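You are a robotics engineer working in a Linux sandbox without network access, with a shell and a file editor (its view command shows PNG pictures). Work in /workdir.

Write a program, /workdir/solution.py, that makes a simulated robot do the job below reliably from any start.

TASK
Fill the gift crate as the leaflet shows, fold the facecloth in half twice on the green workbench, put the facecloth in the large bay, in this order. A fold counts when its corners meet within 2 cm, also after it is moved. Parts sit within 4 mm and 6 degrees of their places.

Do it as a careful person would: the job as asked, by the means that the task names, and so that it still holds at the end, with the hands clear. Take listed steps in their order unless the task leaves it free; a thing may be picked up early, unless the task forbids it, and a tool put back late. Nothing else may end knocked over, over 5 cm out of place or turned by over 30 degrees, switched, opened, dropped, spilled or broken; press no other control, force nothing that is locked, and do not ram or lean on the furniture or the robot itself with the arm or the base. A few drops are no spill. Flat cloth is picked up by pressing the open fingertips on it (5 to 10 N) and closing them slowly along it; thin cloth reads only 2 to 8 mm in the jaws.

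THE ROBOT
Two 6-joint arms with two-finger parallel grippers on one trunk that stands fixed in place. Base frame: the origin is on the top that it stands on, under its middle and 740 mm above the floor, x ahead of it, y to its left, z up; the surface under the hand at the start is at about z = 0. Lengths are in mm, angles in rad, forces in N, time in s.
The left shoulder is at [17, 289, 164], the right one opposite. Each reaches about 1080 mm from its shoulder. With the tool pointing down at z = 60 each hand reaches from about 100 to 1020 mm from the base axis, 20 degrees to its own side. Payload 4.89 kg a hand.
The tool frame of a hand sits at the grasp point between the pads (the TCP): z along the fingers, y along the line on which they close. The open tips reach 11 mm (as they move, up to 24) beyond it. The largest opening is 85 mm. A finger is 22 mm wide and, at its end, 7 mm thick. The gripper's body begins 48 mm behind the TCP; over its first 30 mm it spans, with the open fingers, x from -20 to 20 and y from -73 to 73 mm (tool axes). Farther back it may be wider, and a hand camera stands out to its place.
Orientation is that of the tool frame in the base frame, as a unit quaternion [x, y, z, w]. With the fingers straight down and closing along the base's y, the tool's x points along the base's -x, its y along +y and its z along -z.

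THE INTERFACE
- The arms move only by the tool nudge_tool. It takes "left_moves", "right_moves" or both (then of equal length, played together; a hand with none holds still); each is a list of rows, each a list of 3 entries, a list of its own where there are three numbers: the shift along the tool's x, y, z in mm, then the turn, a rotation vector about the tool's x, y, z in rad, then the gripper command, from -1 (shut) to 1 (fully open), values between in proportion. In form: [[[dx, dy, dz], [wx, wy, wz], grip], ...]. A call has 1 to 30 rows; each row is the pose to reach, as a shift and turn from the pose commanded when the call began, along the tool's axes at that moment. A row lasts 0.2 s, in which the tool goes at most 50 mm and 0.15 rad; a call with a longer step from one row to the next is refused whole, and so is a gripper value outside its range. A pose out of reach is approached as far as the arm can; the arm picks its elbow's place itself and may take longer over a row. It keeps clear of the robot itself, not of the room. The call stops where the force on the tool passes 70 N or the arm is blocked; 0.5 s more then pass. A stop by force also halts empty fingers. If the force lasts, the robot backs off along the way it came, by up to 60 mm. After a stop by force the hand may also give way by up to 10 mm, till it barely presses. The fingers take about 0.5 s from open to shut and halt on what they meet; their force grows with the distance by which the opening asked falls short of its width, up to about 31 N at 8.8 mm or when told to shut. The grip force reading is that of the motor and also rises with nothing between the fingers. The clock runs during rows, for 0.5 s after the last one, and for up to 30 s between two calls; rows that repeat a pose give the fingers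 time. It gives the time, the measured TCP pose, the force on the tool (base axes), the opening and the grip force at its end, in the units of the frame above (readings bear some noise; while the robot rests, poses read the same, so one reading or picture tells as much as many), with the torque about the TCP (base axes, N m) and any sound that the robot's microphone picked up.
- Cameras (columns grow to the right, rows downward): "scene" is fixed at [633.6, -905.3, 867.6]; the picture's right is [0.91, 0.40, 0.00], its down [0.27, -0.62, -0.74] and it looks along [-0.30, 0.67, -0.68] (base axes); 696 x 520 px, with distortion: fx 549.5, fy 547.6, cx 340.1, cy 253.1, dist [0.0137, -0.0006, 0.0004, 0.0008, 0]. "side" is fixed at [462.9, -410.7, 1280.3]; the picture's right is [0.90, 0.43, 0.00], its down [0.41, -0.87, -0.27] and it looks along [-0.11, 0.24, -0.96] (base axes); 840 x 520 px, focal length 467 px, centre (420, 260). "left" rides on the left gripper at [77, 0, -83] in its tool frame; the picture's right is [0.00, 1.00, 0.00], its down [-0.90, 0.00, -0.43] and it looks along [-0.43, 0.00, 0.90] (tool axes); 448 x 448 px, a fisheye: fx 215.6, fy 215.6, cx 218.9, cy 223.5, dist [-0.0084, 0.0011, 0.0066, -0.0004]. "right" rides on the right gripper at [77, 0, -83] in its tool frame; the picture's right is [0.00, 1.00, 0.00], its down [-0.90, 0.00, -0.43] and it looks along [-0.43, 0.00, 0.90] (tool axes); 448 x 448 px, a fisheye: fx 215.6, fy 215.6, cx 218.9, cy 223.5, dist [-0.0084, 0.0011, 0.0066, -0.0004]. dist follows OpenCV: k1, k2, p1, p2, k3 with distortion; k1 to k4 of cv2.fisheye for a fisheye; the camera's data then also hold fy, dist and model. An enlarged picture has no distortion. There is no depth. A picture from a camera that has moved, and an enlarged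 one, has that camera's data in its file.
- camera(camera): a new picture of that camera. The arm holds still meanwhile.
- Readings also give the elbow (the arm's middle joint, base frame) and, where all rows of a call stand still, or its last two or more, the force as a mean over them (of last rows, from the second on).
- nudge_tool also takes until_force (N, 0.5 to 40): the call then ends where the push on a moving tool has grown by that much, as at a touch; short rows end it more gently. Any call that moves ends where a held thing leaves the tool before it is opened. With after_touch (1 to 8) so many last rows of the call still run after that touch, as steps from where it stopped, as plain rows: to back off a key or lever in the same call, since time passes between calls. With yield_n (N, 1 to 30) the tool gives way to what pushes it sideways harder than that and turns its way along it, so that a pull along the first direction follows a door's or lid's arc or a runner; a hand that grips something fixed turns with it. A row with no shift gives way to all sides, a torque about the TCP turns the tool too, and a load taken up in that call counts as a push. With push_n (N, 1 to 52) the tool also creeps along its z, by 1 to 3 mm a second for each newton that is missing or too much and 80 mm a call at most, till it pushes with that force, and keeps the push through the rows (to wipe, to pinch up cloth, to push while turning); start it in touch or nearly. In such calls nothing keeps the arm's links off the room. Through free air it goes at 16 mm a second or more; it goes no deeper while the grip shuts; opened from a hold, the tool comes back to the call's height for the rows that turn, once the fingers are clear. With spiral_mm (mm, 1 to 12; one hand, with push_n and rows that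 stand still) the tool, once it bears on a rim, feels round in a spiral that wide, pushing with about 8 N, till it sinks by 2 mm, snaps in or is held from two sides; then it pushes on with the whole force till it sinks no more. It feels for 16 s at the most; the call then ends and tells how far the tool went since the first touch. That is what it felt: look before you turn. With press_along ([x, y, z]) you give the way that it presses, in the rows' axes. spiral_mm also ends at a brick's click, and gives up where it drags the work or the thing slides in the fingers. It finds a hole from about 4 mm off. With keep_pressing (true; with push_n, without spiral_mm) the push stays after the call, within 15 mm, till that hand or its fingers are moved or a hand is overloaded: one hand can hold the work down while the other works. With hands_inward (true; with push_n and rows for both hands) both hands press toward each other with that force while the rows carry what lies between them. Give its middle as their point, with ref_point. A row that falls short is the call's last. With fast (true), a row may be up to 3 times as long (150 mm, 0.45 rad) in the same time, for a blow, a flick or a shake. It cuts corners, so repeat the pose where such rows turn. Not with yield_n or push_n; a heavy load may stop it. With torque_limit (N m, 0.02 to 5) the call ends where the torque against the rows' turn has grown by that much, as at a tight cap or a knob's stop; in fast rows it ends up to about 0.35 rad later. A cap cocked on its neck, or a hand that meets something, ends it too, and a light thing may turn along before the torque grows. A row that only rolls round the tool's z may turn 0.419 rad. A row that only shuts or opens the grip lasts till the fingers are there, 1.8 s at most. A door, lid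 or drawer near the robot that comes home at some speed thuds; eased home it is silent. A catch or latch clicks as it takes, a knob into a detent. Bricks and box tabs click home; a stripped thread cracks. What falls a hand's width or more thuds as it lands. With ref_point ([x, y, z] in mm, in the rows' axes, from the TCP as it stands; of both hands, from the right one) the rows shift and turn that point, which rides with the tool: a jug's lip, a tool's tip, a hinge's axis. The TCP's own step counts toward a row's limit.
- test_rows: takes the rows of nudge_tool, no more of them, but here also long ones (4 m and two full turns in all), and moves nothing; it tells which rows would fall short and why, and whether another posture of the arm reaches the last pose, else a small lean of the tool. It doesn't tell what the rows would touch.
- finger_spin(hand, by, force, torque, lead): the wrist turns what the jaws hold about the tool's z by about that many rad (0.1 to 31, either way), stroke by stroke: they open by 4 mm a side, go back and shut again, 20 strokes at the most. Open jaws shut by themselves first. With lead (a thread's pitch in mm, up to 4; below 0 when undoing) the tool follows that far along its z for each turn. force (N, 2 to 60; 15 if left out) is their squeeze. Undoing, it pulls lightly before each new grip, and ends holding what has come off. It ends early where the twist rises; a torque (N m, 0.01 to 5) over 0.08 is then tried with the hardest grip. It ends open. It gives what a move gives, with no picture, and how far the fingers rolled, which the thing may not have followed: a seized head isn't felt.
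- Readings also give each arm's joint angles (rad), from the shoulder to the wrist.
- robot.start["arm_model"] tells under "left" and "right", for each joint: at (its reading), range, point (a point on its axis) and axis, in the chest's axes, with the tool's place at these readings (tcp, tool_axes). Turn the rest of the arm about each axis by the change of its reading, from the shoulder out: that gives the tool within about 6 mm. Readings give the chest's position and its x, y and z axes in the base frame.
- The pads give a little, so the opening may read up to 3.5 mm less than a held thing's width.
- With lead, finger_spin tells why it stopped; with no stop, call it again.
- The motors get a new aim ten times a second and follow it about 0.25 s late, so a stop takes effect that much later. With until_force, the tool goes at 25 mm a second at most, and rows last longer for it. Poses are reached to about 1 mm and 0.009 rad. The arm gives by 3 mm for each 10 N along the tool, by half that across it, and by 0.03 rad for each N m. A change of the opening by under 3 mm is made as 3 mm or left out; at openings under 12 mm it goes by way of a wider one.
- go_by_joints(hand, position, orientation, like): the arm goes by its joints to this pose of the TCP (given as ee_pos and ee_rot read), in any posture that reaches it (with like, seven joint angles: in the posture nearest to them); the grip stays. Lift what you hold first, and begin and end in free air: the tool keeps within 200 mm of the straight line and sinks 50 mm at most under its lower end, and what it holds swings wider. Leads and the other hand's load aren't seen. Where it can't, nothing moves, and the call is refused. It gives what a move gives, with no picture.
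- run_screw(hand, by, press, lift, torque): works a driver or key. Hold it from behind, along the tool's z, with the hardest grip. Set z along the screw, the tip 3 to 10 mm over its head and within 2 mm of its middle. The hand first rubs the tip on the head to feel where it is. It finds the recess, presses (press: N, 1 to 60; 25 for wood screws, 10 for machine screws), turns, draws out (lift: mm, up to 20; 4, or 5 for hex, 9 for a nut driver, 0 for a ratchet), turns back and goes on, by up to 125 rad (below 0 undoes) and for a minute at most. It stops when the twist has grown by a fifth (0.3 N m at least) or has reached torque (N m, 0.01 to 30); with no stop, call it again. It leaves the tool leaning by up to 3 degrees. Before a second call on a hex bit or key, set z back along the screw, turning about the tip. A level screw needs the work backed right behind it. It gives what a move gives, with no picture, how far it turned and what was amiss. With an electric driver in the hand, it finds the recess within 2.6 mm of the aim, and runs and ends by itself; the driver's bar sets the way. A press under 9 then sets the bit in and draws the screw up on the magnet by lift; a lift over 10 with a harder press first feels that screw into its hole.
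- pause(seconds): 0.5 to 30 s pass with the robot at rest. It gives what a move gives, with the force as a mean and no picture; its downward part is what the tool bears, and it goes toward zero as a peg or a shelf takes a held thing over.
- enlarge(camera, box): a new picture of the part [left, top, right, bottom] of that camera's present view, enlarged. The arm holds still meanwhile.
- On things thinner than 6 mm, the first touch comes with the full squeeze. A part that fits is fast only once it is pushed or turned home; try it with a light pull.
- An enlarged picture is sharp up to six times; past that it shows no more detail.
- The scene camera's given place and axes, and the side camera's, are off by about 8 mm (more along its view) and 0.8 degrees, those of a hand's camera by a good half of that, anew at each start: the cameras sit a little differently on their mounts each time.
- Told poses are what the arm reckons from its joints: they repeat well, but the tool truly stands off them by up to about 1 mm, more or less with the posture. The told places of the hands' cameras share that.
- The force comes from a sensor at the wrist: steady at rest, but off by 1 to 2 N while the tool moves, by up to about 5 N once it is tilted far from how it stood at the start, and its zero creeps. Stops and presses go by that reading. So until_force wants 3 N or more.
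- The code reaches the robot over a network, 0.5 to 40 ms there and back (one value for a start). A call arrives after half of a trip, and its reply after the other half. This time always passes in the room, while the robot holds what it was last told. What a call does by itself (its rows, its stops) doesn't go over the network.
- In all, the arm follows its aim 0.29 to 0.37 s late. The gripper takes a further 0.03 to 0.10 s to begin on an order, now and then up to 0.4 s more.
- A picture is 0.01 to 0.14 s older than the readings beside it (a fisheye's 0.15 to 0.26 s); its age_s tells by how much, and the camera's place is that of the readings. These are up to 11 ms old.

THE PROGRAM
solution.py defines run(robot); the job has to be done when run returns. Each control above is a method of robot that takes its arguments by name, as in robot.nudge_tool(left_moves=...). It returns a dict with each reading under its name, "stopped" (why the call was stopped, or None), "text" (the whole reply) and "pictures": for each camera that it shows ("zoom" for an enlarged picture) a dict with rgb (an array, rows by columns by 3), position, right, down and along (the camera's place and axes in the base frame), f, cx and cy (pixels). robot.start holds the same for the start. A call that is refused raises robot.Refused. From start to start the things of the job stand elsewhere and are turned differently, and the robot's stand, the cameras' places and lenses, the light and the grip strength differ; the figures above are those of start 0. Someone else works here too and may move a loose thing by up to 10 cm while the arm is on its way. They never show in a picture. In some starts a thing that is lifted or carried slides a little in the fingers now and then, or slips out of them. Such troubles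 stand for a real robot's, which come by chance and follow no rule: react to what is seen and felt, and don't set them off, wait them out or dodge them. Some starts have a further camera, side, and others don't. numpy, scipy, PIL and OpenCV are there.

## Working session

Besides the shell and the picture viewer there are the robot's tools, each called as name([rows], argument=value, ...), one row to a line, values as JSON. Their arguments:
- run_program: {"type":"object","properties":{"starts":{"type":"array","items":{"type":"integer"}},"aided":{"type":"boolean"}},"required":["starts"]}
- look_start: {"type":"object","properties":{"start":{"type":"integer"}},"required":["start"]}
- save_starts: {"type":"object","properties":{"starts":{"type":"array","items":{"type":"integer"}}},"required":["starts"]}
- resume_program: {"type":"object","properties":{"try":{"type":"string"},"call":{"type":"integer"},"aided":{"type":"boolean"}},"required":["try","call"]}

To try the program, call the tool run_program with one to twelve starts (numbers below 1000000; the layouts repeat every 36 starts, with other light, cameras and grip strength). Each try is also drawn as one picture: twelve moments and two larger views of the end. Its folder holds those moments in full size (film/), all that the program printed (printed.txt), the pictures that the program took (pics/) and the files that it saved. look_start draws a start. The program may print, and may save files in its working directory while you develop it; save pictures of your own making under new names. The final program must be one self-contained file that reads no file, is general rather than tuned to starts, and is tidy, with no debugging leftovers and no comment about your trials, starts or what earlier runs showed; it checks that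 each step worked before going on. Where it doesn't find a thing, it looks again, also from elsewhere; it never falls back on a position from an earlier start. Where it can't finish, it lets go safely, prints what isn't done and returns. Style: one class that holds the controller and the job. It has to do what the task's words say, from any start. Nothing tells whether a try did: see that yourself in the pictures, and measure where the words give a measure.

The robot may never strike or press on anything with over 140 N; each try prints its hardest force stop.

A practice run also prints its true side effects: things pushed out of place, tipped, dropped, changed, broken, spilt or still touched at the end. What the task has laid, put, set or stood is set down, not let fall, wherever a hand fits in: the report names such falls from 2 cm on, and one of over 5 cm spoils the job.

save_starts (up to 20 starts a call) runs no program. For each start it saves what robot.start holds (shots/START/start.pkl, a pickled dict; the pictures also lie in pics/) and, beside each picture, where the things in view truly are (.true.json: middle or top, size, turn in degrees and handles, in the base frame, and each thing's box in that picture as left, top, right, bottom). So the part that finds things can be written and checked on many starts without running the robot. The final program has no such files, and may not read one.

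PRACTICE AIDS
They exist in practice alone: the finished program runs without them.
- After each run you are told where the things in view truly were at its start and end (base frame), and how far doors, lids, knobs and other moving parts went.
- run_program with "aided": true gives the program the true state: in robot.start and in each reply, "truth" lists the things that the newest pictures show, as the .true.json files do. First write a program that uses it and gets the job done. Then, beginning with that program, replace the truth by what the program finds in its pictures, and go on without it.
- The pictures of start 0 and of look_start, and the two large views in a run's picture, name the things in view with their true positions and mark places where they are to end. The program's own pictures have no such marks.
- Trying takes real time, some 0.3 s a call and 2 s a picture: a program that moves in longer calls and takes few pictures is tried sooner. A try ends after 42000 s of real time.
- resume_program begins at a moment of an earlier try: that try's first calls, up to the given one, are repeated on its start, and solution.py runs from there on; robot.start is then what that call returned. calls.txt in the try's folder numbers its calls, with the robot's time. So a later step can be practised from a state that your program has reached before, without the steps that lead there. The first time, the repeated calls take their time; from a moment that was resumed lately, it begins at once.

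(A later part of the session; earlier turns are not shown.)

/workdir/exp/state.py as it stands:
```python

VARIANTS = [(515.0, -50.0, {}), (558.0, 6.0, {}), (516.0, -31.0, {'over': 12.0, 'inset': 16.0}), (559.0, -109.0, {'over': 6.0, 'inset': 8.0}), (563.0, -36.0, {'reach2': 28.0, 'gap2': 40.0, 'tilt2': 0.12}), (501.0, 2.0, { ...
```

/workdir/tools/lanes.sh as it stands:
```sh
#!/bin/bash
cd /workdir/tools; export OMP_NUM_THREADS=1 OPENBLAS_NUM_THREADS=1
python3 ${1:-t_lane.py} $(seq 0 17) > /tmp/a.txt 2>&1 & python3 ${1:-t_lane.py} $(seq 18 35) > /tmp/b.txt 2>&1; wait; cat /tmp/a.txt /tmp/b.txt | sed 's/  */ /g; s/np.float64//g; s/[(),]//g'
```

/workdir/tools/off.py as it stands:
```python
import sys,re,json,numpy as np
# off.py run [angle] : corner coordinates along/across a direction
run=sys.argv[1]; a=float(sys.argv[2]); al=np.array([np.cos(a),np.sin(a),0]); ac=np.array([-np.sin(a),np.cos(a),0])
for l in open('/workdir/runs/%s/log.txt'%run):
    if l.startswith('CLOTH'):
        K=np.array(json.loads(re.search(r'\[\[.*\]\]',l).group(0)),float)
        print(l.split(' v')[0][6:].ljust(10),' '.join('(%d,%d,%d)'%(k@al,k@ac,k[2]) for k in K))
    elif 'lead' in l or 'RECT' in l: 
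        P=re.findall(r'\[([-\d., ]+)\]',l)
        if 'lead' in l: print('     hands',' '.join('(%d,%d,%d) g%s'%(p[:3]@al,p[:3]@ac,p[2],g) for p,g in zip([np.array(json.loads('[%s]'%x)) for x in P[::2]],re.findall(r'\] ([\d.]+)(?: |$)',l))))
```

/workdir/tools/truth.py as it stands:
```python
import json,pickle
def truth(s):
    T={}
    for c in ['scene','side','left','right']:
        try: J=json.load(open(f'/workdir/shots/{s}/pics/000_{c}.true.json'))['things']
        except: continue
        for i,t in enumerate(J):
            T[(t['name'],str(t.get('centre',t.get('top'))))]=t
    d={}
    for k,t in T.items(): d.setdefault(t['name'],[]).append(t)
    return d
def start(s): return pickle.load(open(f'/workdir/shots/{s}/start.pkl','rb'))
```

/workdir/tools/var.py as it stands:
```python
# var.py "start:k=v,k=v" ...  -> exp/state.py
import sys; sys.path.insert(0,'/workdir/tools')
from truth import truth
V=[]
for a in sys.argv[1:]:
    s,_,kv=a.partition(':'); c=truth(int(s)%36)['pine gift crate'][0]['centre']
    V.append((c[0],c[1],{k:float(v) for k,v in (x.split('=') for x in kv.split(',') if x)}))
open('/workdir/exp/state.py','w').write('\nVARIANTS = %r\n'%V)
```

run_program(starts=[0,1,2,3,8,9,11,12], aided=true)

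```text
start 0: the program ran to its end; ended at 256 s after 106 calls; force stops 0; side effects: none; picture: runs/031_start0/film.png
truly, at the start (base frame, mm): pine gift crate middle [515.0, -50.0, 20.0], turned 90.0 degrees; long divider middle [558.0, -242.0, 26.0], turned -179.0 degrees; short divider middle [599.0, -290.0, 26.0], turned 90.0 degrees; short divider middle [533.0, -290.0, 26.0], turned 90.0 degrees; short divider middle [467.0, -290.0, 26.0], turned 90.0 degrees; short divider middle [401.0, -290.0, 26.0], turned 90.0 degrees; pink serum bottle middle [607.0, -397.0, 50.0], turned -24.0 degrees; teal toner flask middle [308.0, -471.0, 48.0], turned 42.0 degrees; orange sun lotion bottle middle [299.0, -379.0, 43.0], turned -149.0 degrees; purple night cream jar middle [397.0, -500.0, 21.0], turned -3.0 degrees; blue cleanser bottle middle [550.0, -360.0, 47.0], turned 180.0 degrees; facecloth middle [432.0, 234.0, 25.0], its own corners [[378.0, 186.0, 3.0], [482.0, 209.0, 3.0], [506.0, 363.0, 3.0], [335.0, 197.0, 4.0]], 29% lying open; green workbench top [300.0, 30.0, 0.0], turned 90.0 degrees; large bay top [542.0, -50.0, 5.0], turned 90.0 degrees; board of gift parts middle [500.0, -330.0, 8.0], turned 90.0 degrees; gift set leaflet middle [212.0, -105.0, 133.0], turned 80.0 degrees
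truly, at the end (base frame, mm): pine gift crate middle [515.0, -50.0, 20.0], turned 90.0 degrees; long divider middle [558.0, -242.0, 26.0], turned -179.0 degrees; short divider middle [599.0, -290.0, 26.0], turned 90.0 degrees; short divider middle [533.0, -290.0, 26.0], turned 90.0 degrees; short divider middle [467.0, -290.0, 26.0], turned 90.0 degrees; short divider middle [401.0, -290.0, 26.0], turned 90.0 degrees; pink serum bottle middle [607.0, -397.0, 50.0], turned -24.0 degrees; teal toner flask middle [308.0, -471.0, 48.0], turned 42.0 degrees; orange sun lotion bottle middle [299.0, -379.0, 43.0], turned -149.0 degrees; purple night cream jar middle [397.0, -500.0, 21.0], turned -3.0 degrees; blue cleanser bottle middle [550.0, -360.0, 47.0], turned 180.0 degrees; facecloth middle [477.0, 318.0, 4.0], its own corners [[554.0, 126.0, 3.0], [661.0, 394.0, 3.0], [401.0, 512.0, 3.0], [285.0, 238.0, 3.0]], 99% lying open; green workbench top [300.0, 30.0, 0.0], turned 90.0 degrees; large bay top [542.0, -50.0, 5.0], turned 90.0 degrees; gift set leaflet middle [212.0, -105.0, 133.0], turned 80.0 degrees

start 1: the program ran to its end; ended at 294 s after 106 calls; force stops 0; side effects: none; picture: runs/031_start1/film.png
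truly, at the start (base frame, mm): pine gift crate middle [558.0, 6.0, 20.0], turned 95.0 degrees; long divider middle [550.0, -183.0, 26.0], turned 180.0 degrees; short divider middle [649.0, -240.0, 26.0], turned 90.0 degrees; short divider middle [583.0, -240.0, 26.0], turned 90.0 degrees; short divider middle [517.0, -240.0, 26.0], turned 90.0 degrees; short divider middle [451.0, -240.0, 26.0], turned 90.0 degrees; pink serum bottle middle [649.0, -472.0, 42.0], turned 16.0 degrees; teal toner flask middle [743.0, -223.0, 48.0], turned -59.0 degrees; orange sun lotion bottle middle [569.0, -469.0, 20.0], turned 175.0 degrees; purple night cream jar middle [413.0, -454.0, 28.0], turned -86.0 degrees; blue cleanser bottle middle [600.0, -310.0, 47.0], turned -180.0 degrees; facecloth middle [524.0, 361.0, 23.0], its own corners [[501.0, 292.0, 3.0], [581.0, 358.0, 3.0], [535.0, 511.0, 3.0], [458.0, 282.0, 3.0]], 30% lying open; green workbench top [350.0, 80.0, 0.0], turned 90.0 degrees; large bay top [585.0, 8.0, 5.0], turned 95.0 degrees; board of gift parts middle [550.0, -280.0, 8.0], turned 90.0 degrees; gift set leaflet middle [236.0, -42.0, 133.0], turned 76.0 degrees
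truly, at the end (base frame, mm): pine gift crate middle [558.0, 6.0, 20.0], turned 95.0 degrees; long divider middle [550.0, -183.0, 26.0], turned 180.0 degrees; short divider middle [649.0, -240.0, 26.0], turned 90.0 degrees; short divider middle [583.0, -240.0, 26.0], turned 90.0 degrees; short divider middle [517.0, -240.0, 26.0], turned 90.0 degrees; short divider middle [451.0, -240.0, 26.0], turned 90.0 degrees; pink serum bottle middle [649.0, -472.0, 42.0], turned 16.0 degrees; teal toner flask middle [743.0, -223.0, 48.0], turned -59.0 degrees; orange sun lotion bottle middle [569.0, -469.0, 20.0], turned 175.0 degrees; purple night cream jar middle [413.0, -454.0, 28.0], turned -86.0 degrees; blue cleanser bottle middle [600.0, -310.0, 47.0], turned -180.0 degrees; facecloth middle [516.0, 372.0, 5.0], its own corners [[590.0, 182.0, 3.0], [705.0, 455.0, 3.0], [475.0, 545.0, 3.0], [341.0, 288.0, 3.0]], 91% lying open; green workbench top [350.0, 80.0, 0.0], turned 90.0 degrees; large bay top [585.0, 8.0, 5.0], turned 95.0 degrees; gift set leaflet middle [236.0, -42.0, 133.0], turned 76.0 degrees

start 2: the program ran to its end; ended at 229 s after 90 calls; force stops 0; side effects: none; picture: runs/031_start2/film.png
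truly, at the start (base frame, mm): pine gift crate middle [516.0, -31.0, 20.0], turned 78.0 degrees; long divider middle [500.0, -233.0, 26.0], turned 180.0 degrees; short divider middle [599.0, -290.0, 26.0], turned 90.0 degrees; short divider middle [533.0, -290.0, 26.0], turned 90.0 degrees; short divider middle [467.0, -290.0, 26.0], turned 90.0 degrees; short divider middle [401.0, -290.0, 26.0], turned 90.0 degrees; pink serum bottle middle [299.0, -336.0, 19.0], turned 94.0 degrees; teal toner flask middle [572.0, -514.0, 48.0], turned 75.0 degrees; orange sun lotion bottle middle [667.0, -449.0, 43.0], turned 83.0 degrees; purple night cream jar middle [572.0, -428.0, 36.0], turned -107.0 degrees; blue cleanser bottle middle [550.0, -360.0, 47.0], turned -180.0 degrees; facecloth middle [513.0, 338.0, 25.0], its own corners [[485.0, 275.0, 6.0], [567.0, 337.0, 3.0], [532.0, 495.0, 3.0], [461.0, 271.0, 3.0]], 29% lying open; green workbench top [300.0, 30.0, 0.0], turned 90.0 degrees; large bay top [542.0, -37.0, 5.0], turned 78.0 degrees; board of gift parts middle [500.0, -330.0, 8.0], turned 90.0 degrees; gift set leaflet middle [189.0, -76.0, 133.0], turned 82.0 degrees
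truly, at the end (base frame, mm): pine gift crate middle [516.0, -31.0, 20.0], turned 78.0 degrees; long divider middle [500.0, -233.0, 26.0], turned 180.0 degrees; short divider middle [599.0, -290.0, 26.0], turned 90.0 degrees; short divider middle [533.0, -290.0, 26.0], turned 90.0 degrees; short divider middle [467.0, -290.0, 26.0], turned 90.0 degrees; short divider middle [401.0, -290.0, 26.0], turned 90.0 degrees; pink serum bottle middle [299.0, -336.0, 19.0], turned 94.0 degrees; teal toner flask middle [572.0, -514.0, 48.0], turned 75.0 degrees; orange sun lotion bottle middle [667.0, -449.0, 43.0], turned 83.0 degrees; purple night cream jar middle [572.0, -428.0, 36.0], turned -107.0 degrees; blue cleanser bottle middle [550.0, -360.0, 47.0], turned -180.0 degrees; facecloth middle [478.0, 301.0, 8.0], its own corners [[636.0, 263.0, 3.0], [530.0, 419.0, 10.0], [388.0, 439.0, 7.0], [392.0, 159.0, 3.0]], 63% lying open; green workbench top [300.0, 30.0, 0.0], turned 90.0 degrees; large bay top [542.0, -37.0, 5.0], turned 78.0 degrees; gift set leaflet middle [189.0, -76.0, 133.0], turned 82.0 degrees

start 3: the program ran to its end; ended at 302 s after 120 calls; force stops 0; side effects: none; picture: runs/031_start3/film.png
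truly, at the start (base frame, mm): pine gift crate middle [559.0, -109.0, 20.0], turned 86.0 degrees; long divider middle [550.0, -283.0, 26.0], turned 180.0 degrees; short divider middle [649.0, -340.0, 26.0], turned 90.0 degrees; short divider middle [583.0, -340.0, 26.0], turned 90.0 degrees; short divider middle [517.0, -340.0, 26.0], turned 90.0 degrees; short divider middle [451.0, -340.0, 26.0], turned 90.0 degrees; pink serum bottle middle [384.0, -299.0, 42.0], turned -180.0 degrees; teal toner flask middle [415.0, -533.0, 48.0], turned 8.0 degrees; orange sun lotion bottle middle [718.0, -316.0, 43.0], turned 166.0 degrees; purple night cream jar middle [629.0, -552.0, 28.0], turned -175.0 degrees; blue cleanser bottle middle [600.0, -410.0, 47.0], turned -180.0 degrees; facecloth middle [523.0, 285.0, 25.0], its own corners [[519.0, 210.0, 3.0], [574.0, 295.0, 3.0], [490.0, 437.0, 3.0], [495.0, 206.0, 3.0]], 29% lying open; green workbench top [350.0, -20.0, 0.0], turned 90.0 degrees; large bay top [586.0, -111.0, 5.0], turned 86.0 degrees; board of gift parts middle [550.0, -380.0, 8.0], turned 90.0 degrees; gift set leaflet middle [222.0, -118.0, 133.0], turned 82.0 degrees
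truly, at the end (base frame, mm): pine gift crate middle [559.0, -109.0, 20.0], turned 86.0 degrees; long divider middle [550.0, -283.0, 26.0], turned 180.0 degrees; short divider middle [649.0, -340.0, 26.0], turned 90.0 degrees; short divider middle [583.0, -340.0, 26.0], turned 90.0 degrees; short divider middle [517.0, -340.0, 26.0], turned 90.0 degrees; short divider middle [451.0, -340.0, 26.0], turned 90.0 degrees; pink serum bottle middle [384.0, -299.0, 42.0], turned -180.0 degrees; teal toner flask middle [415.0, -533.0, 48.0], turned 8.0 degrees; orange sun lotion bottle middle [718.0, -316.0, 43.0], turned 166.0 degrees; purple night cream jar middle [629.0, -552.0, 28.0], turned -175.0 degrees; blue cleanser bottle middle [600.0, -410.0, 47.0], turned -180.0 degrees; facecloth middle [526.0, 252.0, 5.0], its own corners [[592.0, 56.0, 3.0], [719.0, 326.0, 8.0], [482.0, 434.0, 3.0], [349.0, 182.0, 3.0]], 90% lying open; green workbench top [350.0, -20.0, 0.0], turned 90.0 degrees; large bay top [586.0, -111.0, 5.0], turned 86.0 degrees; gift set leaflet middle [222.0, -118.0, 133.0], turned 82.0 degrees

start 8: the program ran to its end; ended at 227 s after 88 calls; force stops 0; side effects: face cloth is still touched; picture: runs/031_start8/film.png
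truly, at the start (base frame, mm): pine gift crate middle [563.0, -36.0, 20.0], turned 83.0 degrees; long divider middle [550.0, -233.0, 26.0], turned 180.0 degrees; short divider middle [649.0, -290.0, 26.0], turned 90.0 degrees; short divider middle [583.0, -290.0, 26.0], turned 90.0 degrees; short divider middle [517.0, -290.0, 26.0], turned 90.0 degrees; short divider middle [451.0, -290.0, 26.0], turned 90.0 degrees; pink serum bottle middle [583.0, -492.0, 42.0], turned -23.0 degrees; teal toner flask middle [331.0, -470.0, 48.0], turned 88.0 degrees; orange sun lotion bottle middle [682.0, -504.0, 43.0], turned -155.0 degrees; purple night cream jar middle [719.0, -374.0, 28.0], turned -167.0 degrees; blue cleanser bottle middle [600.0, -360.0, 47.0], turned -180.0 degrees; facecloth middle [465.0, 332.0, 26.0], its own corners [[434.0, 271.0, 3.0], [517.0, 334.0, 3.0], [495.0, 487.0, 3.0], [417.0, 268.0, 3.0]], 30% lying open; green workbench top [350.0, 30.0, 0.0], turned 90.0 degrees; large bay top [590.0, -39.0, 5.0], turned 83.0 degrees; board of gift parts middle [550.0, -330.0, 8.0], turned 90.0 degrees; gift set leaflet middle [212.0, -115.0, 133.0], turned 86.0 degrees
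truly, at the end (base frame, mm): pine gift crate middle [563.0, -36.0, 20.0], turned 83.0 degrees; long divider middle [550.0, -233.0, 26.0], turned 180.0 degrees; short divider middle [649.0, -290.0, 26.0], turned 90.0 degrees; short divider middle [583.0, -290.0, 26.0], turned 90.0 degrees; short divider middle [517.0, -290.0, 26.0], turned 90.0 degrees; short divider middle [451.0, -290.0, 26.0], turned 90.0 degrees; pink serum bottle middle [583.0, -492.0, 42.0], turned -23.0 degrees; teal toner flask middle [331.0, -470.0, 48.0], turned 88.0 degrees; orange sun lotion bottle middle [682.0, -504.0, 43.0], turned -155.0 degrees; purple night cream jar middle [719.0, -374.0, 28.0], turned -167.0 degrees; blue cleanser bottle middle [600.0, -360.0, 47.0], turned -180.0 degrees; facecloth middle [460.0, 309.0, 8.0], its own corners [[574.0, 137.0, 3.0], [612.0, 424.0, 3.0], [367.0, 473.0, 55.0], [289.0, 200.0, 3.0]], 93% lying open; green workbench top [350.0, 30.0, 0.0], turned 90.0 degrees; large bay top [590.0, -39.0, 5.0], turned 83.0 degrees; gift set leaflet middle [212.0, -115.0, 133.0], turned 86.0 degrees

start 9: the program ran to its end; ended at 276 s after 106 calls; force stops 0; side effects: none; picture: runs/031_start9/film.png
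truly, at the start (base frame, mm): pine gift crate middle [501.0, 2.0, 20.0], turned 93.0 degrees; long divider middle [485.0, -146.0, 13.0], turned 3.0 degrees; short divider middle [601.0, -235.0, 26.0], turned 91.0 degrees; short divider middle [535.0, -235.0, 26.0], turned 91.0 degrees; short divider middle [469.0, -236.0, 26.0], turned 91.0 degrees; short divider middle [403.0, -236.0, 26.0], turned 91.0 degrees; pink serum bottle middle [399.0, -454.0, 42.0], turned -111.0 degrees; teal toner flask middle [269.0, -316.0, 48.0], turned -173.0 degrees; orange sun lotion bottle middle [520.0, -465.0, 43.0], turned 135.0 degrees; purple night cream jar middle [630.0, -435.0, 28.0], turned 115.0 degrees; blue cleanser bottle middle [553.0, -305.0, 47.0], turned -179.0 degrees; facecloth middle [430.0, 373.0, 23.0], its own corners [[376.0, 327.0, 3.0], [478.0, 349.0, 3.0], [503.0, 503.0, 3.0], [316.0, 351.0, 3.0]], 32% lying open; green workbench top [300.0, 80.0, 0.0], turned 90.0 degrees; large bay top [528.0, 4.0, 5.0], turned 93.0 degrees; board of gift parts middle [502.0, -275.0, 8.0], turned 91.0 degrees; gift set leaflet middle [198.0, -50.0, 133.0], turned 93.0 degrees
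truly, at the end (base frame, mm): pine gift crate middle [501.0, 2.0, 20.0], turned 93.0 degrees; long divider middle [485.0, -146.0, 13.0], turned 3.0 degrees; short divider middle [601.0, -235.0, 26.0], turned 91.0 degrees; short divider middle [535.0, -235.0, 26.0], turned 91.0 degrees; short divider middle [469.0, -236.0, 26.0], turned 91.0 degrees; short divider middle [403.0, -236.0, 26.0], turned 91.0 degrees; pink serum bottle middle [399.0, -454.0, 42.0], turned -111.0 degrees; teal toner flask middle [269.0, -316.0, 48.0], turned -173.0 degrees; orange sun lotion bottle middle [520.0, -465.0, 43.0], turned 135.0 degrees; purple night cream jar middle [630.0, -435.0, 28.0], turned 115.0 degrees; blue cleanser bottle middle [553.0, -305.0, 47.0], turned -179.0 degrees; facecloth middle [481.0, 363.0, 5.0], its own corners [[603.0, 197.0, 3.0], [646.0, 490.0, 3.0], [354.0, 523.0, 3.0], [336.0, 241.0, 3.0]], 93% lying open; green workbench top [300.0, 80.0, 0.0], turned 90.0 degrees; large bay top [528.0, 4.0, 5.0], turned 93.0 degrees; gift set leaflet middle [198.0, -50.0, 133.0], turned 93.0 degrees

start 11: the program ran to its end; ended at 286 s after 107 calls; force stops 0; side effects: none; picture: runs/031_start11/film.png
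truly, at the start (base frame, mm): pine gift crate middle [510.0, -93.0, 20.0], turned 95.0 degrees; long divider middle [500.0, -283.0, 26.0], turned 180.0 degrees; short divider middle [599.0, -340.0, 26.0], turned 90.0 degrees; short divider middle [533.0, -340.0, 26.0], turned 90.0 degrees; short divider middle [467.0, -340.0, 26.0], turned 90.0 degrees; short divider middle [401.0, -340.0, 26.0], turned 90.0 degrees; pink serum bottle middle [658.0, -358.0, 42.0], turned -135.0 degrees; teal toner flask middle [465.0, -574.0, 20.0], turned 0.0 degrees; orange sun lotion bottle middle [287.0, -401.0, 20.0], turned -86.0 degrees; purple night cream jar middle [374.0, -485.0, 36.0], turned 116.0 degrees; blue cleanser bottle middle [550.0, -410.0, 47.0], turned -180.0 degrees; facecloth middle [451.0, 310.0, 26.0], its own corners [[427.0, 243.0, 3.0], [502.0, 316.0, 3.0], [451.0, 466.0, 3.0], [414.0, 241.0, 3.0]], 28% lying open; green workbench top [300.0, -20.0, 0.0], turned 90.0 degrees; large bay top [537.0, -91.0, 5.0], turned 95.0 degrees; board of gift parts middle [500.0, -380.0, 8.0], turned 90.0 degrees; gift set leaflet middle [188.0, -118.0, 133.0], turned 96.0 degrees
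truly, at the end (base frame, mm): pine gift crate middle [510.0, -93.0, 20.0], turned 95.0 degrees; long divider middle [500.0, -283.0, 26.0], turned 180.0 degrees; short divider middle [599.0, -340.0, 26.0], turned 90.0 degrees; short divider middle [533.0, -340.0, 26.0], turned 90.0 degrees; short divider middle [467.0, -340.0, 26.0], turned 90.0 degrees; short divider middle [401.0, -340.0, 26.0], turned 90.0 degrees; pink serum bottle middle [658.0, -358.0, 42.0], turned -135.0 degrees; teal toner flask middle [465.0, -574.0, 20.0], turned 0.0 degrees; orange sun lotion bottle middle [287.0, -401.0, 20.0], turned -86.0 degrees; purple night cream jar middle [374.0, -485.0, 36.0], turned 116.0 degrees; blue cleanser bottle middle [550.0, -410.0, 47.0], turned -180.0 degrees; facecloth middle [439.0, 253.0, 3.0], its own corners [[543.0, 77.0, 3.0], [616.0, 365.0, 3.0], [331.0, 426.0, 4.0], [265.0, 147.0, 3.0]], 98% lying open; green workbench top [300.0, -20.0, 0.0], turned 90.0 degrees; large bay top [537.0, -91.0, 5.0], turned 95.0 degrees; gift set leaflet middle [188.0, -118.0, 133.0], turned 96.0 degrees

start 12: the program ran to its end; ended at 338 s after 150 calls; force stops 0; side effects: none; picture: runs/031_start12/film.png
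truly, at the start (base frame, mm): pine gift crate middle [494.0, -37.0, 20.0], turned 90.0 degrees; long divider middle [666.0, -150.0, 18.0], turned 87.0 degrees; short divider middle [599.0, -290.0, 26.0], turned 90.0 degrees; short divider middle [533.0, -290.0, 26.0], turned 90.0 degrees; short divider middle [467.0, -290.0, 26.0], turned 90.0 degrees; short divider middle [401.0, -290.0, 26.0], turned 90.0 degrees; pink serum bottle middle [271.0, -334.0, 42.0], turned -158.0 degrees; teal toner flask middle [483.0, -362.0, 56.0], turned -149.0 degrees; orange sun lotion bottle middle [497.0, -503.0, 43.0], turned 52.0 degrees; purple night cream jar middle [222.0, -421.0, 28.0], turned -55.0 degrees; blue cleanser bottle middle [550.0, -360.0, 47.0], turned -180.0 degrees; facecloth middle [453.0, 342.0, 25.0], its own corners [[407.0, 288.0, 3.0], [499.0, 324.0, 3.0], [508.0, 479.0, 3.0], [377.0, 290.0, 3.0]], 28% lying open; green workbench top [300.0, 30.0, 0.0], turned 90.0 degrees; large bay top [521.0, -37.0, 5.0], turned 90.0 degrees; board of gift parts middle [500.0, -330.0, 8.0], turned 90.0 degrees; gift set leaflet middle [197.0, -71.0, 133.0], turned 88.0 degrees
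truly, at the end (base frame, mm): pine gift crate middle [494.0, -37.0, 20.0], turned 90.0 degrees; long divider middle [666.0, -150.0, 18.0], turned 87.0 degrees; short divider middle [599.0, -290.0, 26.0], turned 90.0 degrees; short divider middle [533.0, -290.0, 26.0], turned 90.0 degrees; short divider middle [467.0, -290.0, 26.0], turned 90.0 degrees; short divider middle [401.0, -290.0, 26.0], turned 90.0 degrees; pink serum bottle middle [271.0, -334.0, 42.0], turned -158.0 degrees; teal toner flask middle [483.0, -362.0, 56.0], turned -149.0 degrees; orange sun lotion bottle middle [497.0, -503.0, 43.0], turned 52.0 degrees; purple night cream jar middle [222.0, -421.0, 28.0], turned -55.0 degrees; blue cleanser bottle middle [550.0, -360.0, 47.0], turned -180.0 degrees; facecloth middle [523.0, -45.0, 18.0], its own corners [[453.0, -114.0, 27.0], [471.0, -126.0, 8.0], [456.0, -106.0, 11.0], [437.0, -109.0, 14.0]], 28% lying open; green workbench top [300.0, 30.0, 0.0], turned 90.0 degrees; large bay top [521.0, -37.0, 5.0], turned 90.0 degrees; board of gift parts middle [500.0, -330.0, 8.0], turned 90.0 degrees
```

```bash
cd /workdir; python3 tools/sum.py 031; cd tools; python3 sn.py 8 200 031_start0:0:8 031_start1:0:8 031_start2:0:8 031_start3:0:8 031_start8:0:8 031_start9:0:8 031_start11:0:8
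```

```text
0: 0.28 !PRINT the arms were stopped: it cannot get there 0.31 0.76 0.82 0.88 !RuntimeError: not flat t256.4
1: 0.3 0.78 0.9 0.88 0.91 !RuntimeError: not flat t293.7
2: 0.27 0.77 0.84 0.93 !RuntimeError: the arms were stopped: stopped in row 10 (right hand): t t228.9
3: 0.28 0.75 0.88 0.88 0.89 !RuntimeError: not flat t302.4
8: 0.29 0.78 0.77 0.94 !RuntimeError: the arms were stopped: stopped in row 3 (right hand): th t227.4
9: 0.31 0.88 0.89 0.89 0.88 !RuntimeError: not flat t276.1
11: 0.28 0.76 0.89 0.91 0.89 !RuntimeError: not flat t285.6
12: 0.28 !PRINT the arms were stopped: it cannot get there 0.31 0.72 0.95 
   strip near(-1,-24) far(7,-10) [290 145 298 147] | packet (0,-19) (21,-15) (9,-3) MAX 26 [144 146 148 139] | bay (15,-20) (34,-17) (18,-12) MAX 38 [161 143 139 137] t338.1
```

View /workdir/view/a.png

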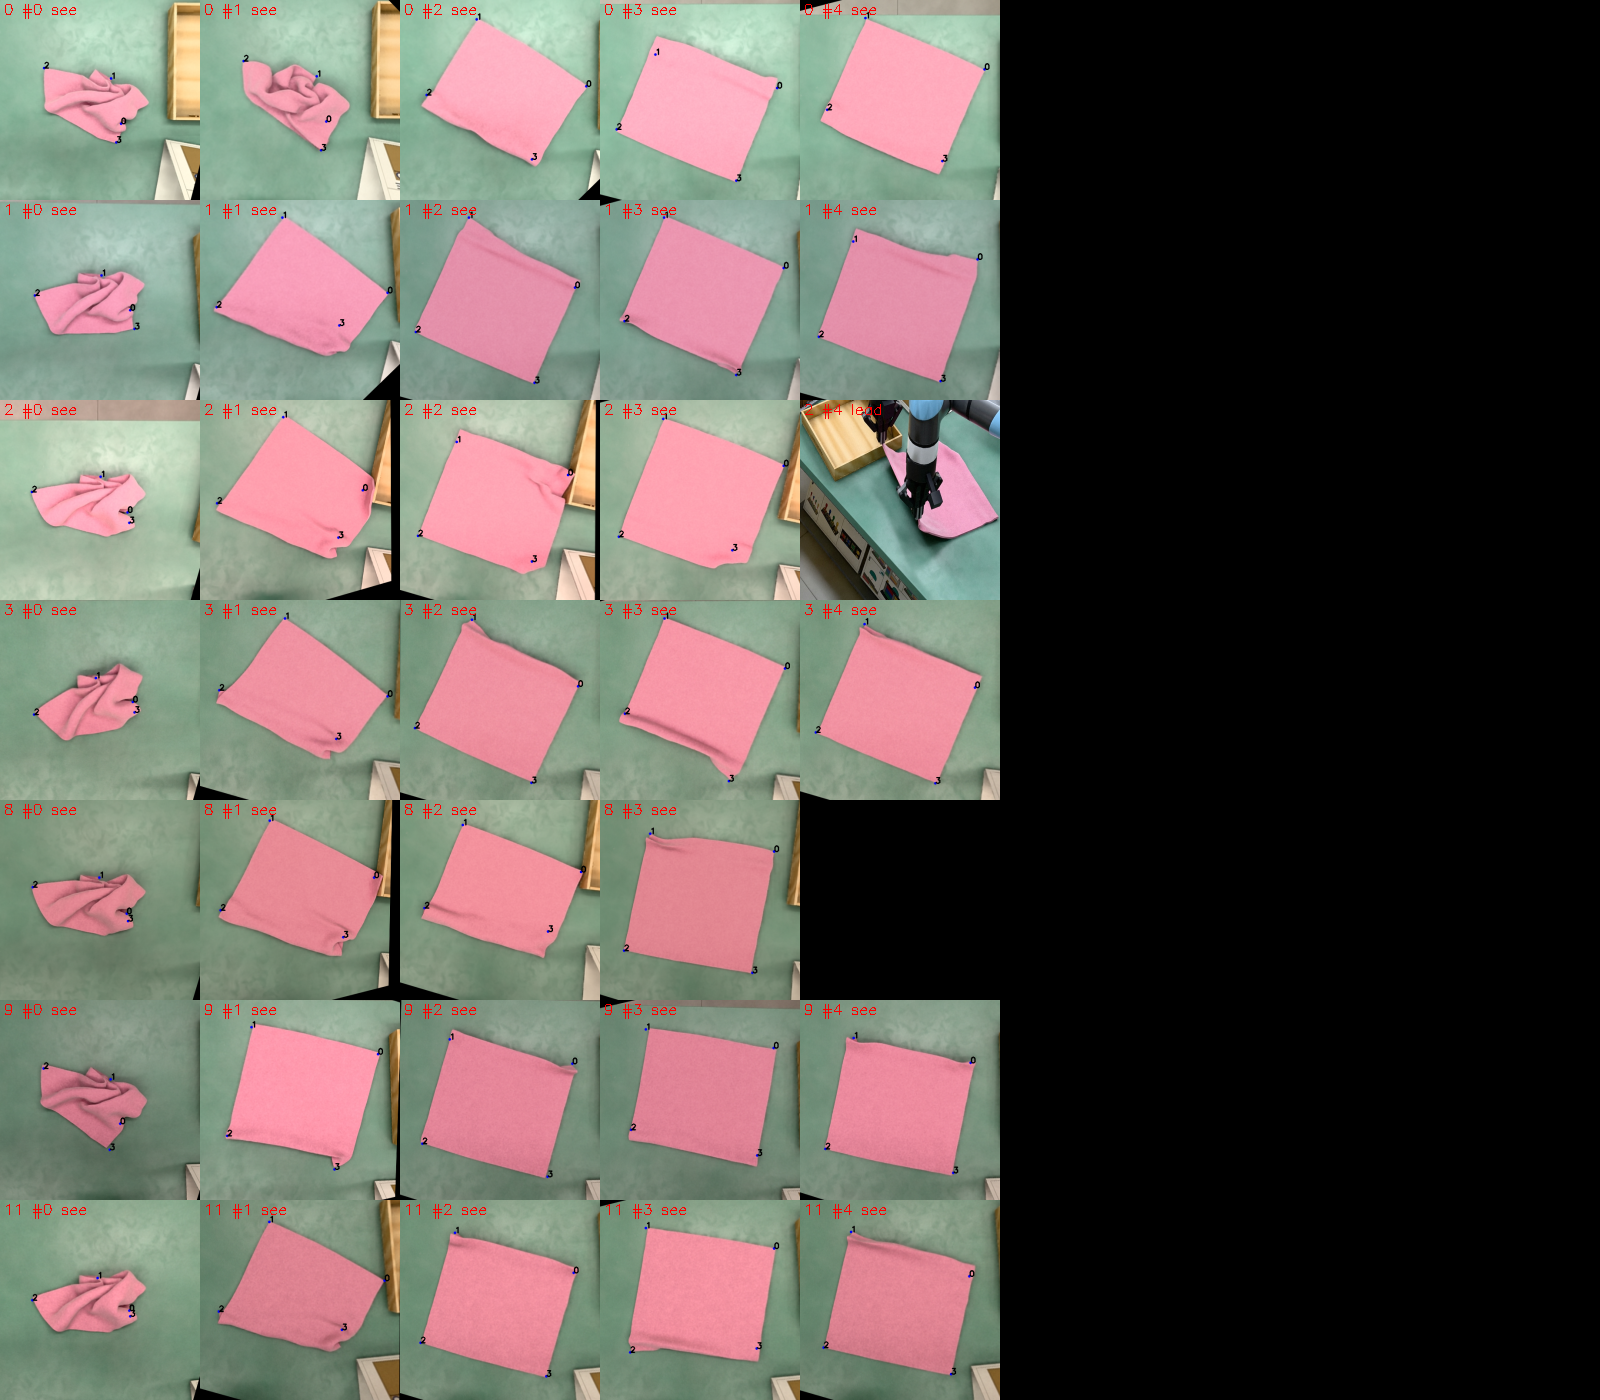

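```bash
cd /workdir && f(){ sed 's/\.0\b//g; s/, /,/g' | cut -c1-190; }; grep -B5 -m1 PRINT runs/031_start0/log.txt | f; grep -B3 -m1 PRINT runs/031_start12/log.txt | f; for s in 2 8; do echo; grep LANE runs/031_start$s/log.txt | f; sed -n '/STAGE fold1/,/Traceback/p' runs/031_start$s/log.txt | f; done; echo; grep LANE runs/031_start12/log.txt; grep REPORT runs/031_start12/log.txt | f;  python3 tools/off.py 031_start12 $(grep LANE runs/031_start12/log.txt | sed 's/.*, //; s/]//') | tail -38
```

```text
  lead 38 [472.4,329.8,53.9,0,-0.15,3.13] [-0.3,0.2,-0.1] 50.3 [370.4,206.6,53.5,0.14,-0.04,1.29] [0.2,0,0.1] 50
 STOP 39  the force on the tool changed by as much as was a [472.6,329,25.3,0,-0.15,3.13] [-1,-0.2,2.9]
 STOP 40  the force on the tool changed by as much as was a [370.9,206.9,39,0.14,-0.04,1.29] [-1.1,-0.5,1.8]
 shut [473.2,329.5,28.2,0.01,-0.15,3.13] 6.5 [-1.1,1,8] [371.1,208.3,31.5,0.15,-0.04,1.29] 7.1 [-1.2,0,6.9]
  lead 42 [471.2,330.6,110.7,-0.03,-0.15,3.13] [-0.5,0.1,-0.5] 6.5 [369.8,207.3,110.6,0.14,-0.05,1.29] [-0.5,-0.5,-1.1] 7.1
PRINT the arms were stopped: it cannot get there
 STOP 40  the force on the tool changed by as much as was a [405.7,308.5,44.3,0.15,0.02,1.73] [-0.5,-0.3,2.9]
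 shut [487.4,441.8,27.1,0,-0,3.24] 5.6 [-2.1,-0.7,8.1] [405.6,310.8,28.5,0.15,0.02,1.73] 7.6 [2.1,-1.7,7]
  lead 42 [484.7,440.9,112,-0,-0,3.25] [0.6,-0.3,-0.4] 5.6 [404.6,307.4,110,0.14,0.03,1.73] [0.4,0.4,-0.6] 7.2
PRINT the arms were stopped: it cannot get there

LANE [400,167.49,-0.4] [400,217.49,-0.6]
STAGE fold1 [[544.35,106.46,0],[649.86,379.9,0]]
REPORT scoop [[544.35,106.46,0],[649.86,379.9,0]] [[543.35,107.09,0],[650.23,382.9,0]]
CLOTH report v19 call 83 t 213.3 [[543,107,3],[651,384,3],[380,486,7],[349,225,5]] 0.96 20
  lead 84 [638.2,362.8,53.4,-0,0,-1.94] [1.3,0.5,1] 39.6 [547.8,126.3,54.3,-0,-0,1.2] [0,0.1,0.5] 39.6
 STOP 85  the force on the tool changed by as much as was a [638.9,362.8,26.3,-0,0,-1.94] [0.2,0.4,2.6]
 STOP 86  the force on the tool changed by as much as was a [548.2,126.3,26.3,0,-0,1.2] [-0.2,0,2.1]
  lead 88 [620.5,371.1,111.3,-0,0.01,-1.93] [0.8,0.4,0] 2 [528.4,133,110.2,-0,0.01,1.2] [0.4,0.4,0.1] 1.6
CLOTH snap lead v19 call 89 t 226.3 [[521,115,82],[627,387,79],[383,485,7],[349,225,4]] 0.87 88
 STOP 90  the held thing left the tool; the commanded pose  [498.6,354.8,237.3,0,-0,-1.38] [1.2,0.4,-0.1] [545.1,111.4,236.6,0,-0,1.76] [0.1,-0.1,-0.4]
Traceback (most recent call last):
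  File "solution.py",line 1760,in first_fold
    self.carry(stances[2:5])
    ~~~~~~~~~~^^^^^^^^^^^^^^
  File "solution.py",line 1655,in carry
    self.lead(stances,step)
    ~~~~~~~~~^^^^^^^^^^^^^^^
  File "solution.py",line 1923,in lead
    super().lead(stances,step); log('  lead',s.calls,*[x for h in stances[0] for x in (s.pose(h),s.now[h + '_force'],s.opening(h))])
    ~~~~~~~~~~~~^^^^^^^^^^^^^^^
  File "solution.py",line 1652,in lead
    raise RuntimeError(f"the arms were stopped: {self.now['stopped']}")
RuntimeError: the arms were stopped: stopped in row 10 (right hand): the held thing left the tool; the commanded pose is now the measured one

END 90 228.9

LANE [440,163.02,-0.2] [420,153.02,-0.2]
STAGE fold1 [[344.44,482.95,0],[291.48,192.55,0]]
REPORT scoop [[344.44,482.95,0],[291.48,192.55,0]] [[343.69,482.07,0],[296.23,188.3,0]]
CLOTH report v19 call 83 t 212.2 [[572,138,3],[613,423,3],[344,483,3],[293,188,3]] 0.97 22
  lead 84 [344.4,462.3,54,0.01,-0,-1.75] [-0.1,-0.2,0.6] 40.4 [298.9,211.9,54,-0,0,1.4] [-0.5,0.8,1] 40
 STOP 85  the force on the tool changed by as much as was a [345,462.9,26.3,-0,-0.01,-1.76] [-1.1,0,2.9]
 STOP 86  the force on the tool changed by as much as was a [298.9,212,26.2,-0,-0,1.4] [-1.3,0.8,2.9]
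 STOP 88  the held thing left the tool; the commanded pose  [364.7,458.8,85.2,0,-0,-1.75] [-0.6,-0.7,-0.3] [318.9,206.9,84.2,-0.01,0,1.39] [-0.2,0.7,0.4]
Traceback (most recent call last):
  File "solution.py",line 1759,in first_fold
    self.carry(stances[1:2])
    ~~~~~~~~~~^^^^^^^^^^^^^^
  File "solution.py",line 1655,in carry
    self.lead(stances,step)
    ~~~~~~~~~^^^^^^^^^^^^^^^
  File "solution.py",line 1923,in lead
    super().lead(stances,step); log('  lead',s.calls,*[x for h in stances[0] for x in (s.pose(h),s.now[h + '_force'],s.opening(h))])
    ~~~~~~~~~~~~^^^^^^^^^^^^^^^
  File "solution.py",line 1652,in lead
    raise RuntimeError(f"the arms were stopped: {self.now['stopped']}")
RuntimeError: the arms were stopped: stopped in row 3 (right hand): the held thing left the tool; the commanded pose is now the measured one

END 88 227.4

LANE [420.0, 162.61, -0.2] [420.0, 227.61, -0.6]
REPORT scoop [[337.58,484.84,0],[271.88,196.58,0]] [[336.46,483.97,0],[275.51,194.2,0]]
REPORT hem [[296.2,312.3,0],[543.8,142.91,0]] [[310.7,305.3,0],[552.8,142.53,0]]
REPORT scoop [[550.29,141.9,0],[637.66,257.86,0]] [[551.79,140.4,0],[639.16,263.36,0]]
REPORT scoop [[507.1,348.13,0],[393.48,429.84,0]] [None,[399.48,428.46,0]]
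     hands (34,580,111) g4.0 (128,341,110) g2.4
snap lead  (371,424,3) (255,693,4) (28,593,80) (134,322,82)
     hands (91,410,355) g3.6 (345,411,354) g2.0
snap lead  (378,386,66) (85,422,59) (79,413,321) (365,409,328)
     hands (89,524,111) g3.6 (342,524,112) g2.0
snap lead  (378,429,3) (83,428,3) (78,528,77) (366,524,90)
report     (378,429,3) (83,428,3) (78,528,77) (366,524,90)
     hands (93,441,36) g3.6 (343,443,36) g2.0
snap lead  (377,429,3) (83,427,3) (82,457,9) (364,450,12)
snap open  (377,429,3) (83,427,3) (82,456,10) (370,439,12)
     hands (93,416,126) g34.4 (343,418,126) g34.0
see        (377,429,3) (83,427,3) (84,452,9) (370,439,12)
report     (377,429,3) (83,427,3) (84,452,9) (370,439,12)
     hands (371,556,50) g56.4 (365,445,49) g56.0
     hands (283,556,109) g4.8 (279,444,107) g6.0
snap lead  (280,431,86) (85,431,3) (87,454,10) (278,444,113)
     hands (129,560,80) g4.8 (135,450,80) g6.0
snap lead  (132,434,62) (85,431,3) (87,454,9) (137,450,86)
     hands (108,559,48) g4.8 (115,451,48) g6.0
snap lead  (111,435,29) (84,430,3) (82,452,10) (116,451,54)
snap open  (113,439,55) (89,429,3) (89,451,12) (108,453,56)
     hands (82,559,137) g34.4 (89,451,137) g34.4
see        (79,433,21) (89,430,3) (89,450,9) (67,446,9)
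report     (79,433,21) (89,430,3) (89,450,9) (67,446,9)
     hands (151,572,34) g62.0
     hands (151,534,88) g8.0
snap lead  (76,428,19) (87,420,3) (87,442,8) (63,442,13)
     hands (500,193,247) g8.0
snap lead  (455,144,108) (453,183,71) (441,171,108) (434,140,113)
     hands (494,197,149) g8.0
snap lead  (464,126,17) (464,153,8) (445,158,13) (435,133,16)
     hands (433,290,81) g7.6
snap lead  (443,154,24) (459,161,8) (436,169,12) (425,152,13)
     hands (422,305,48) g7.6
snap lead  (439,161,27) (459,161,8) (436,169,12) (422,156,15)
snap open  (438,161,27) (459,161,8) (436,169,11) (422,156,14)
     hands (415,315,139) g44.4
see        (438,161,27) (459,161,8) (436,169,11) (422,156,14)
```

```bash
cd /workdir/tools; python3 sn.py 6 260 031_start12:3:21
```

```text
(no output)
```

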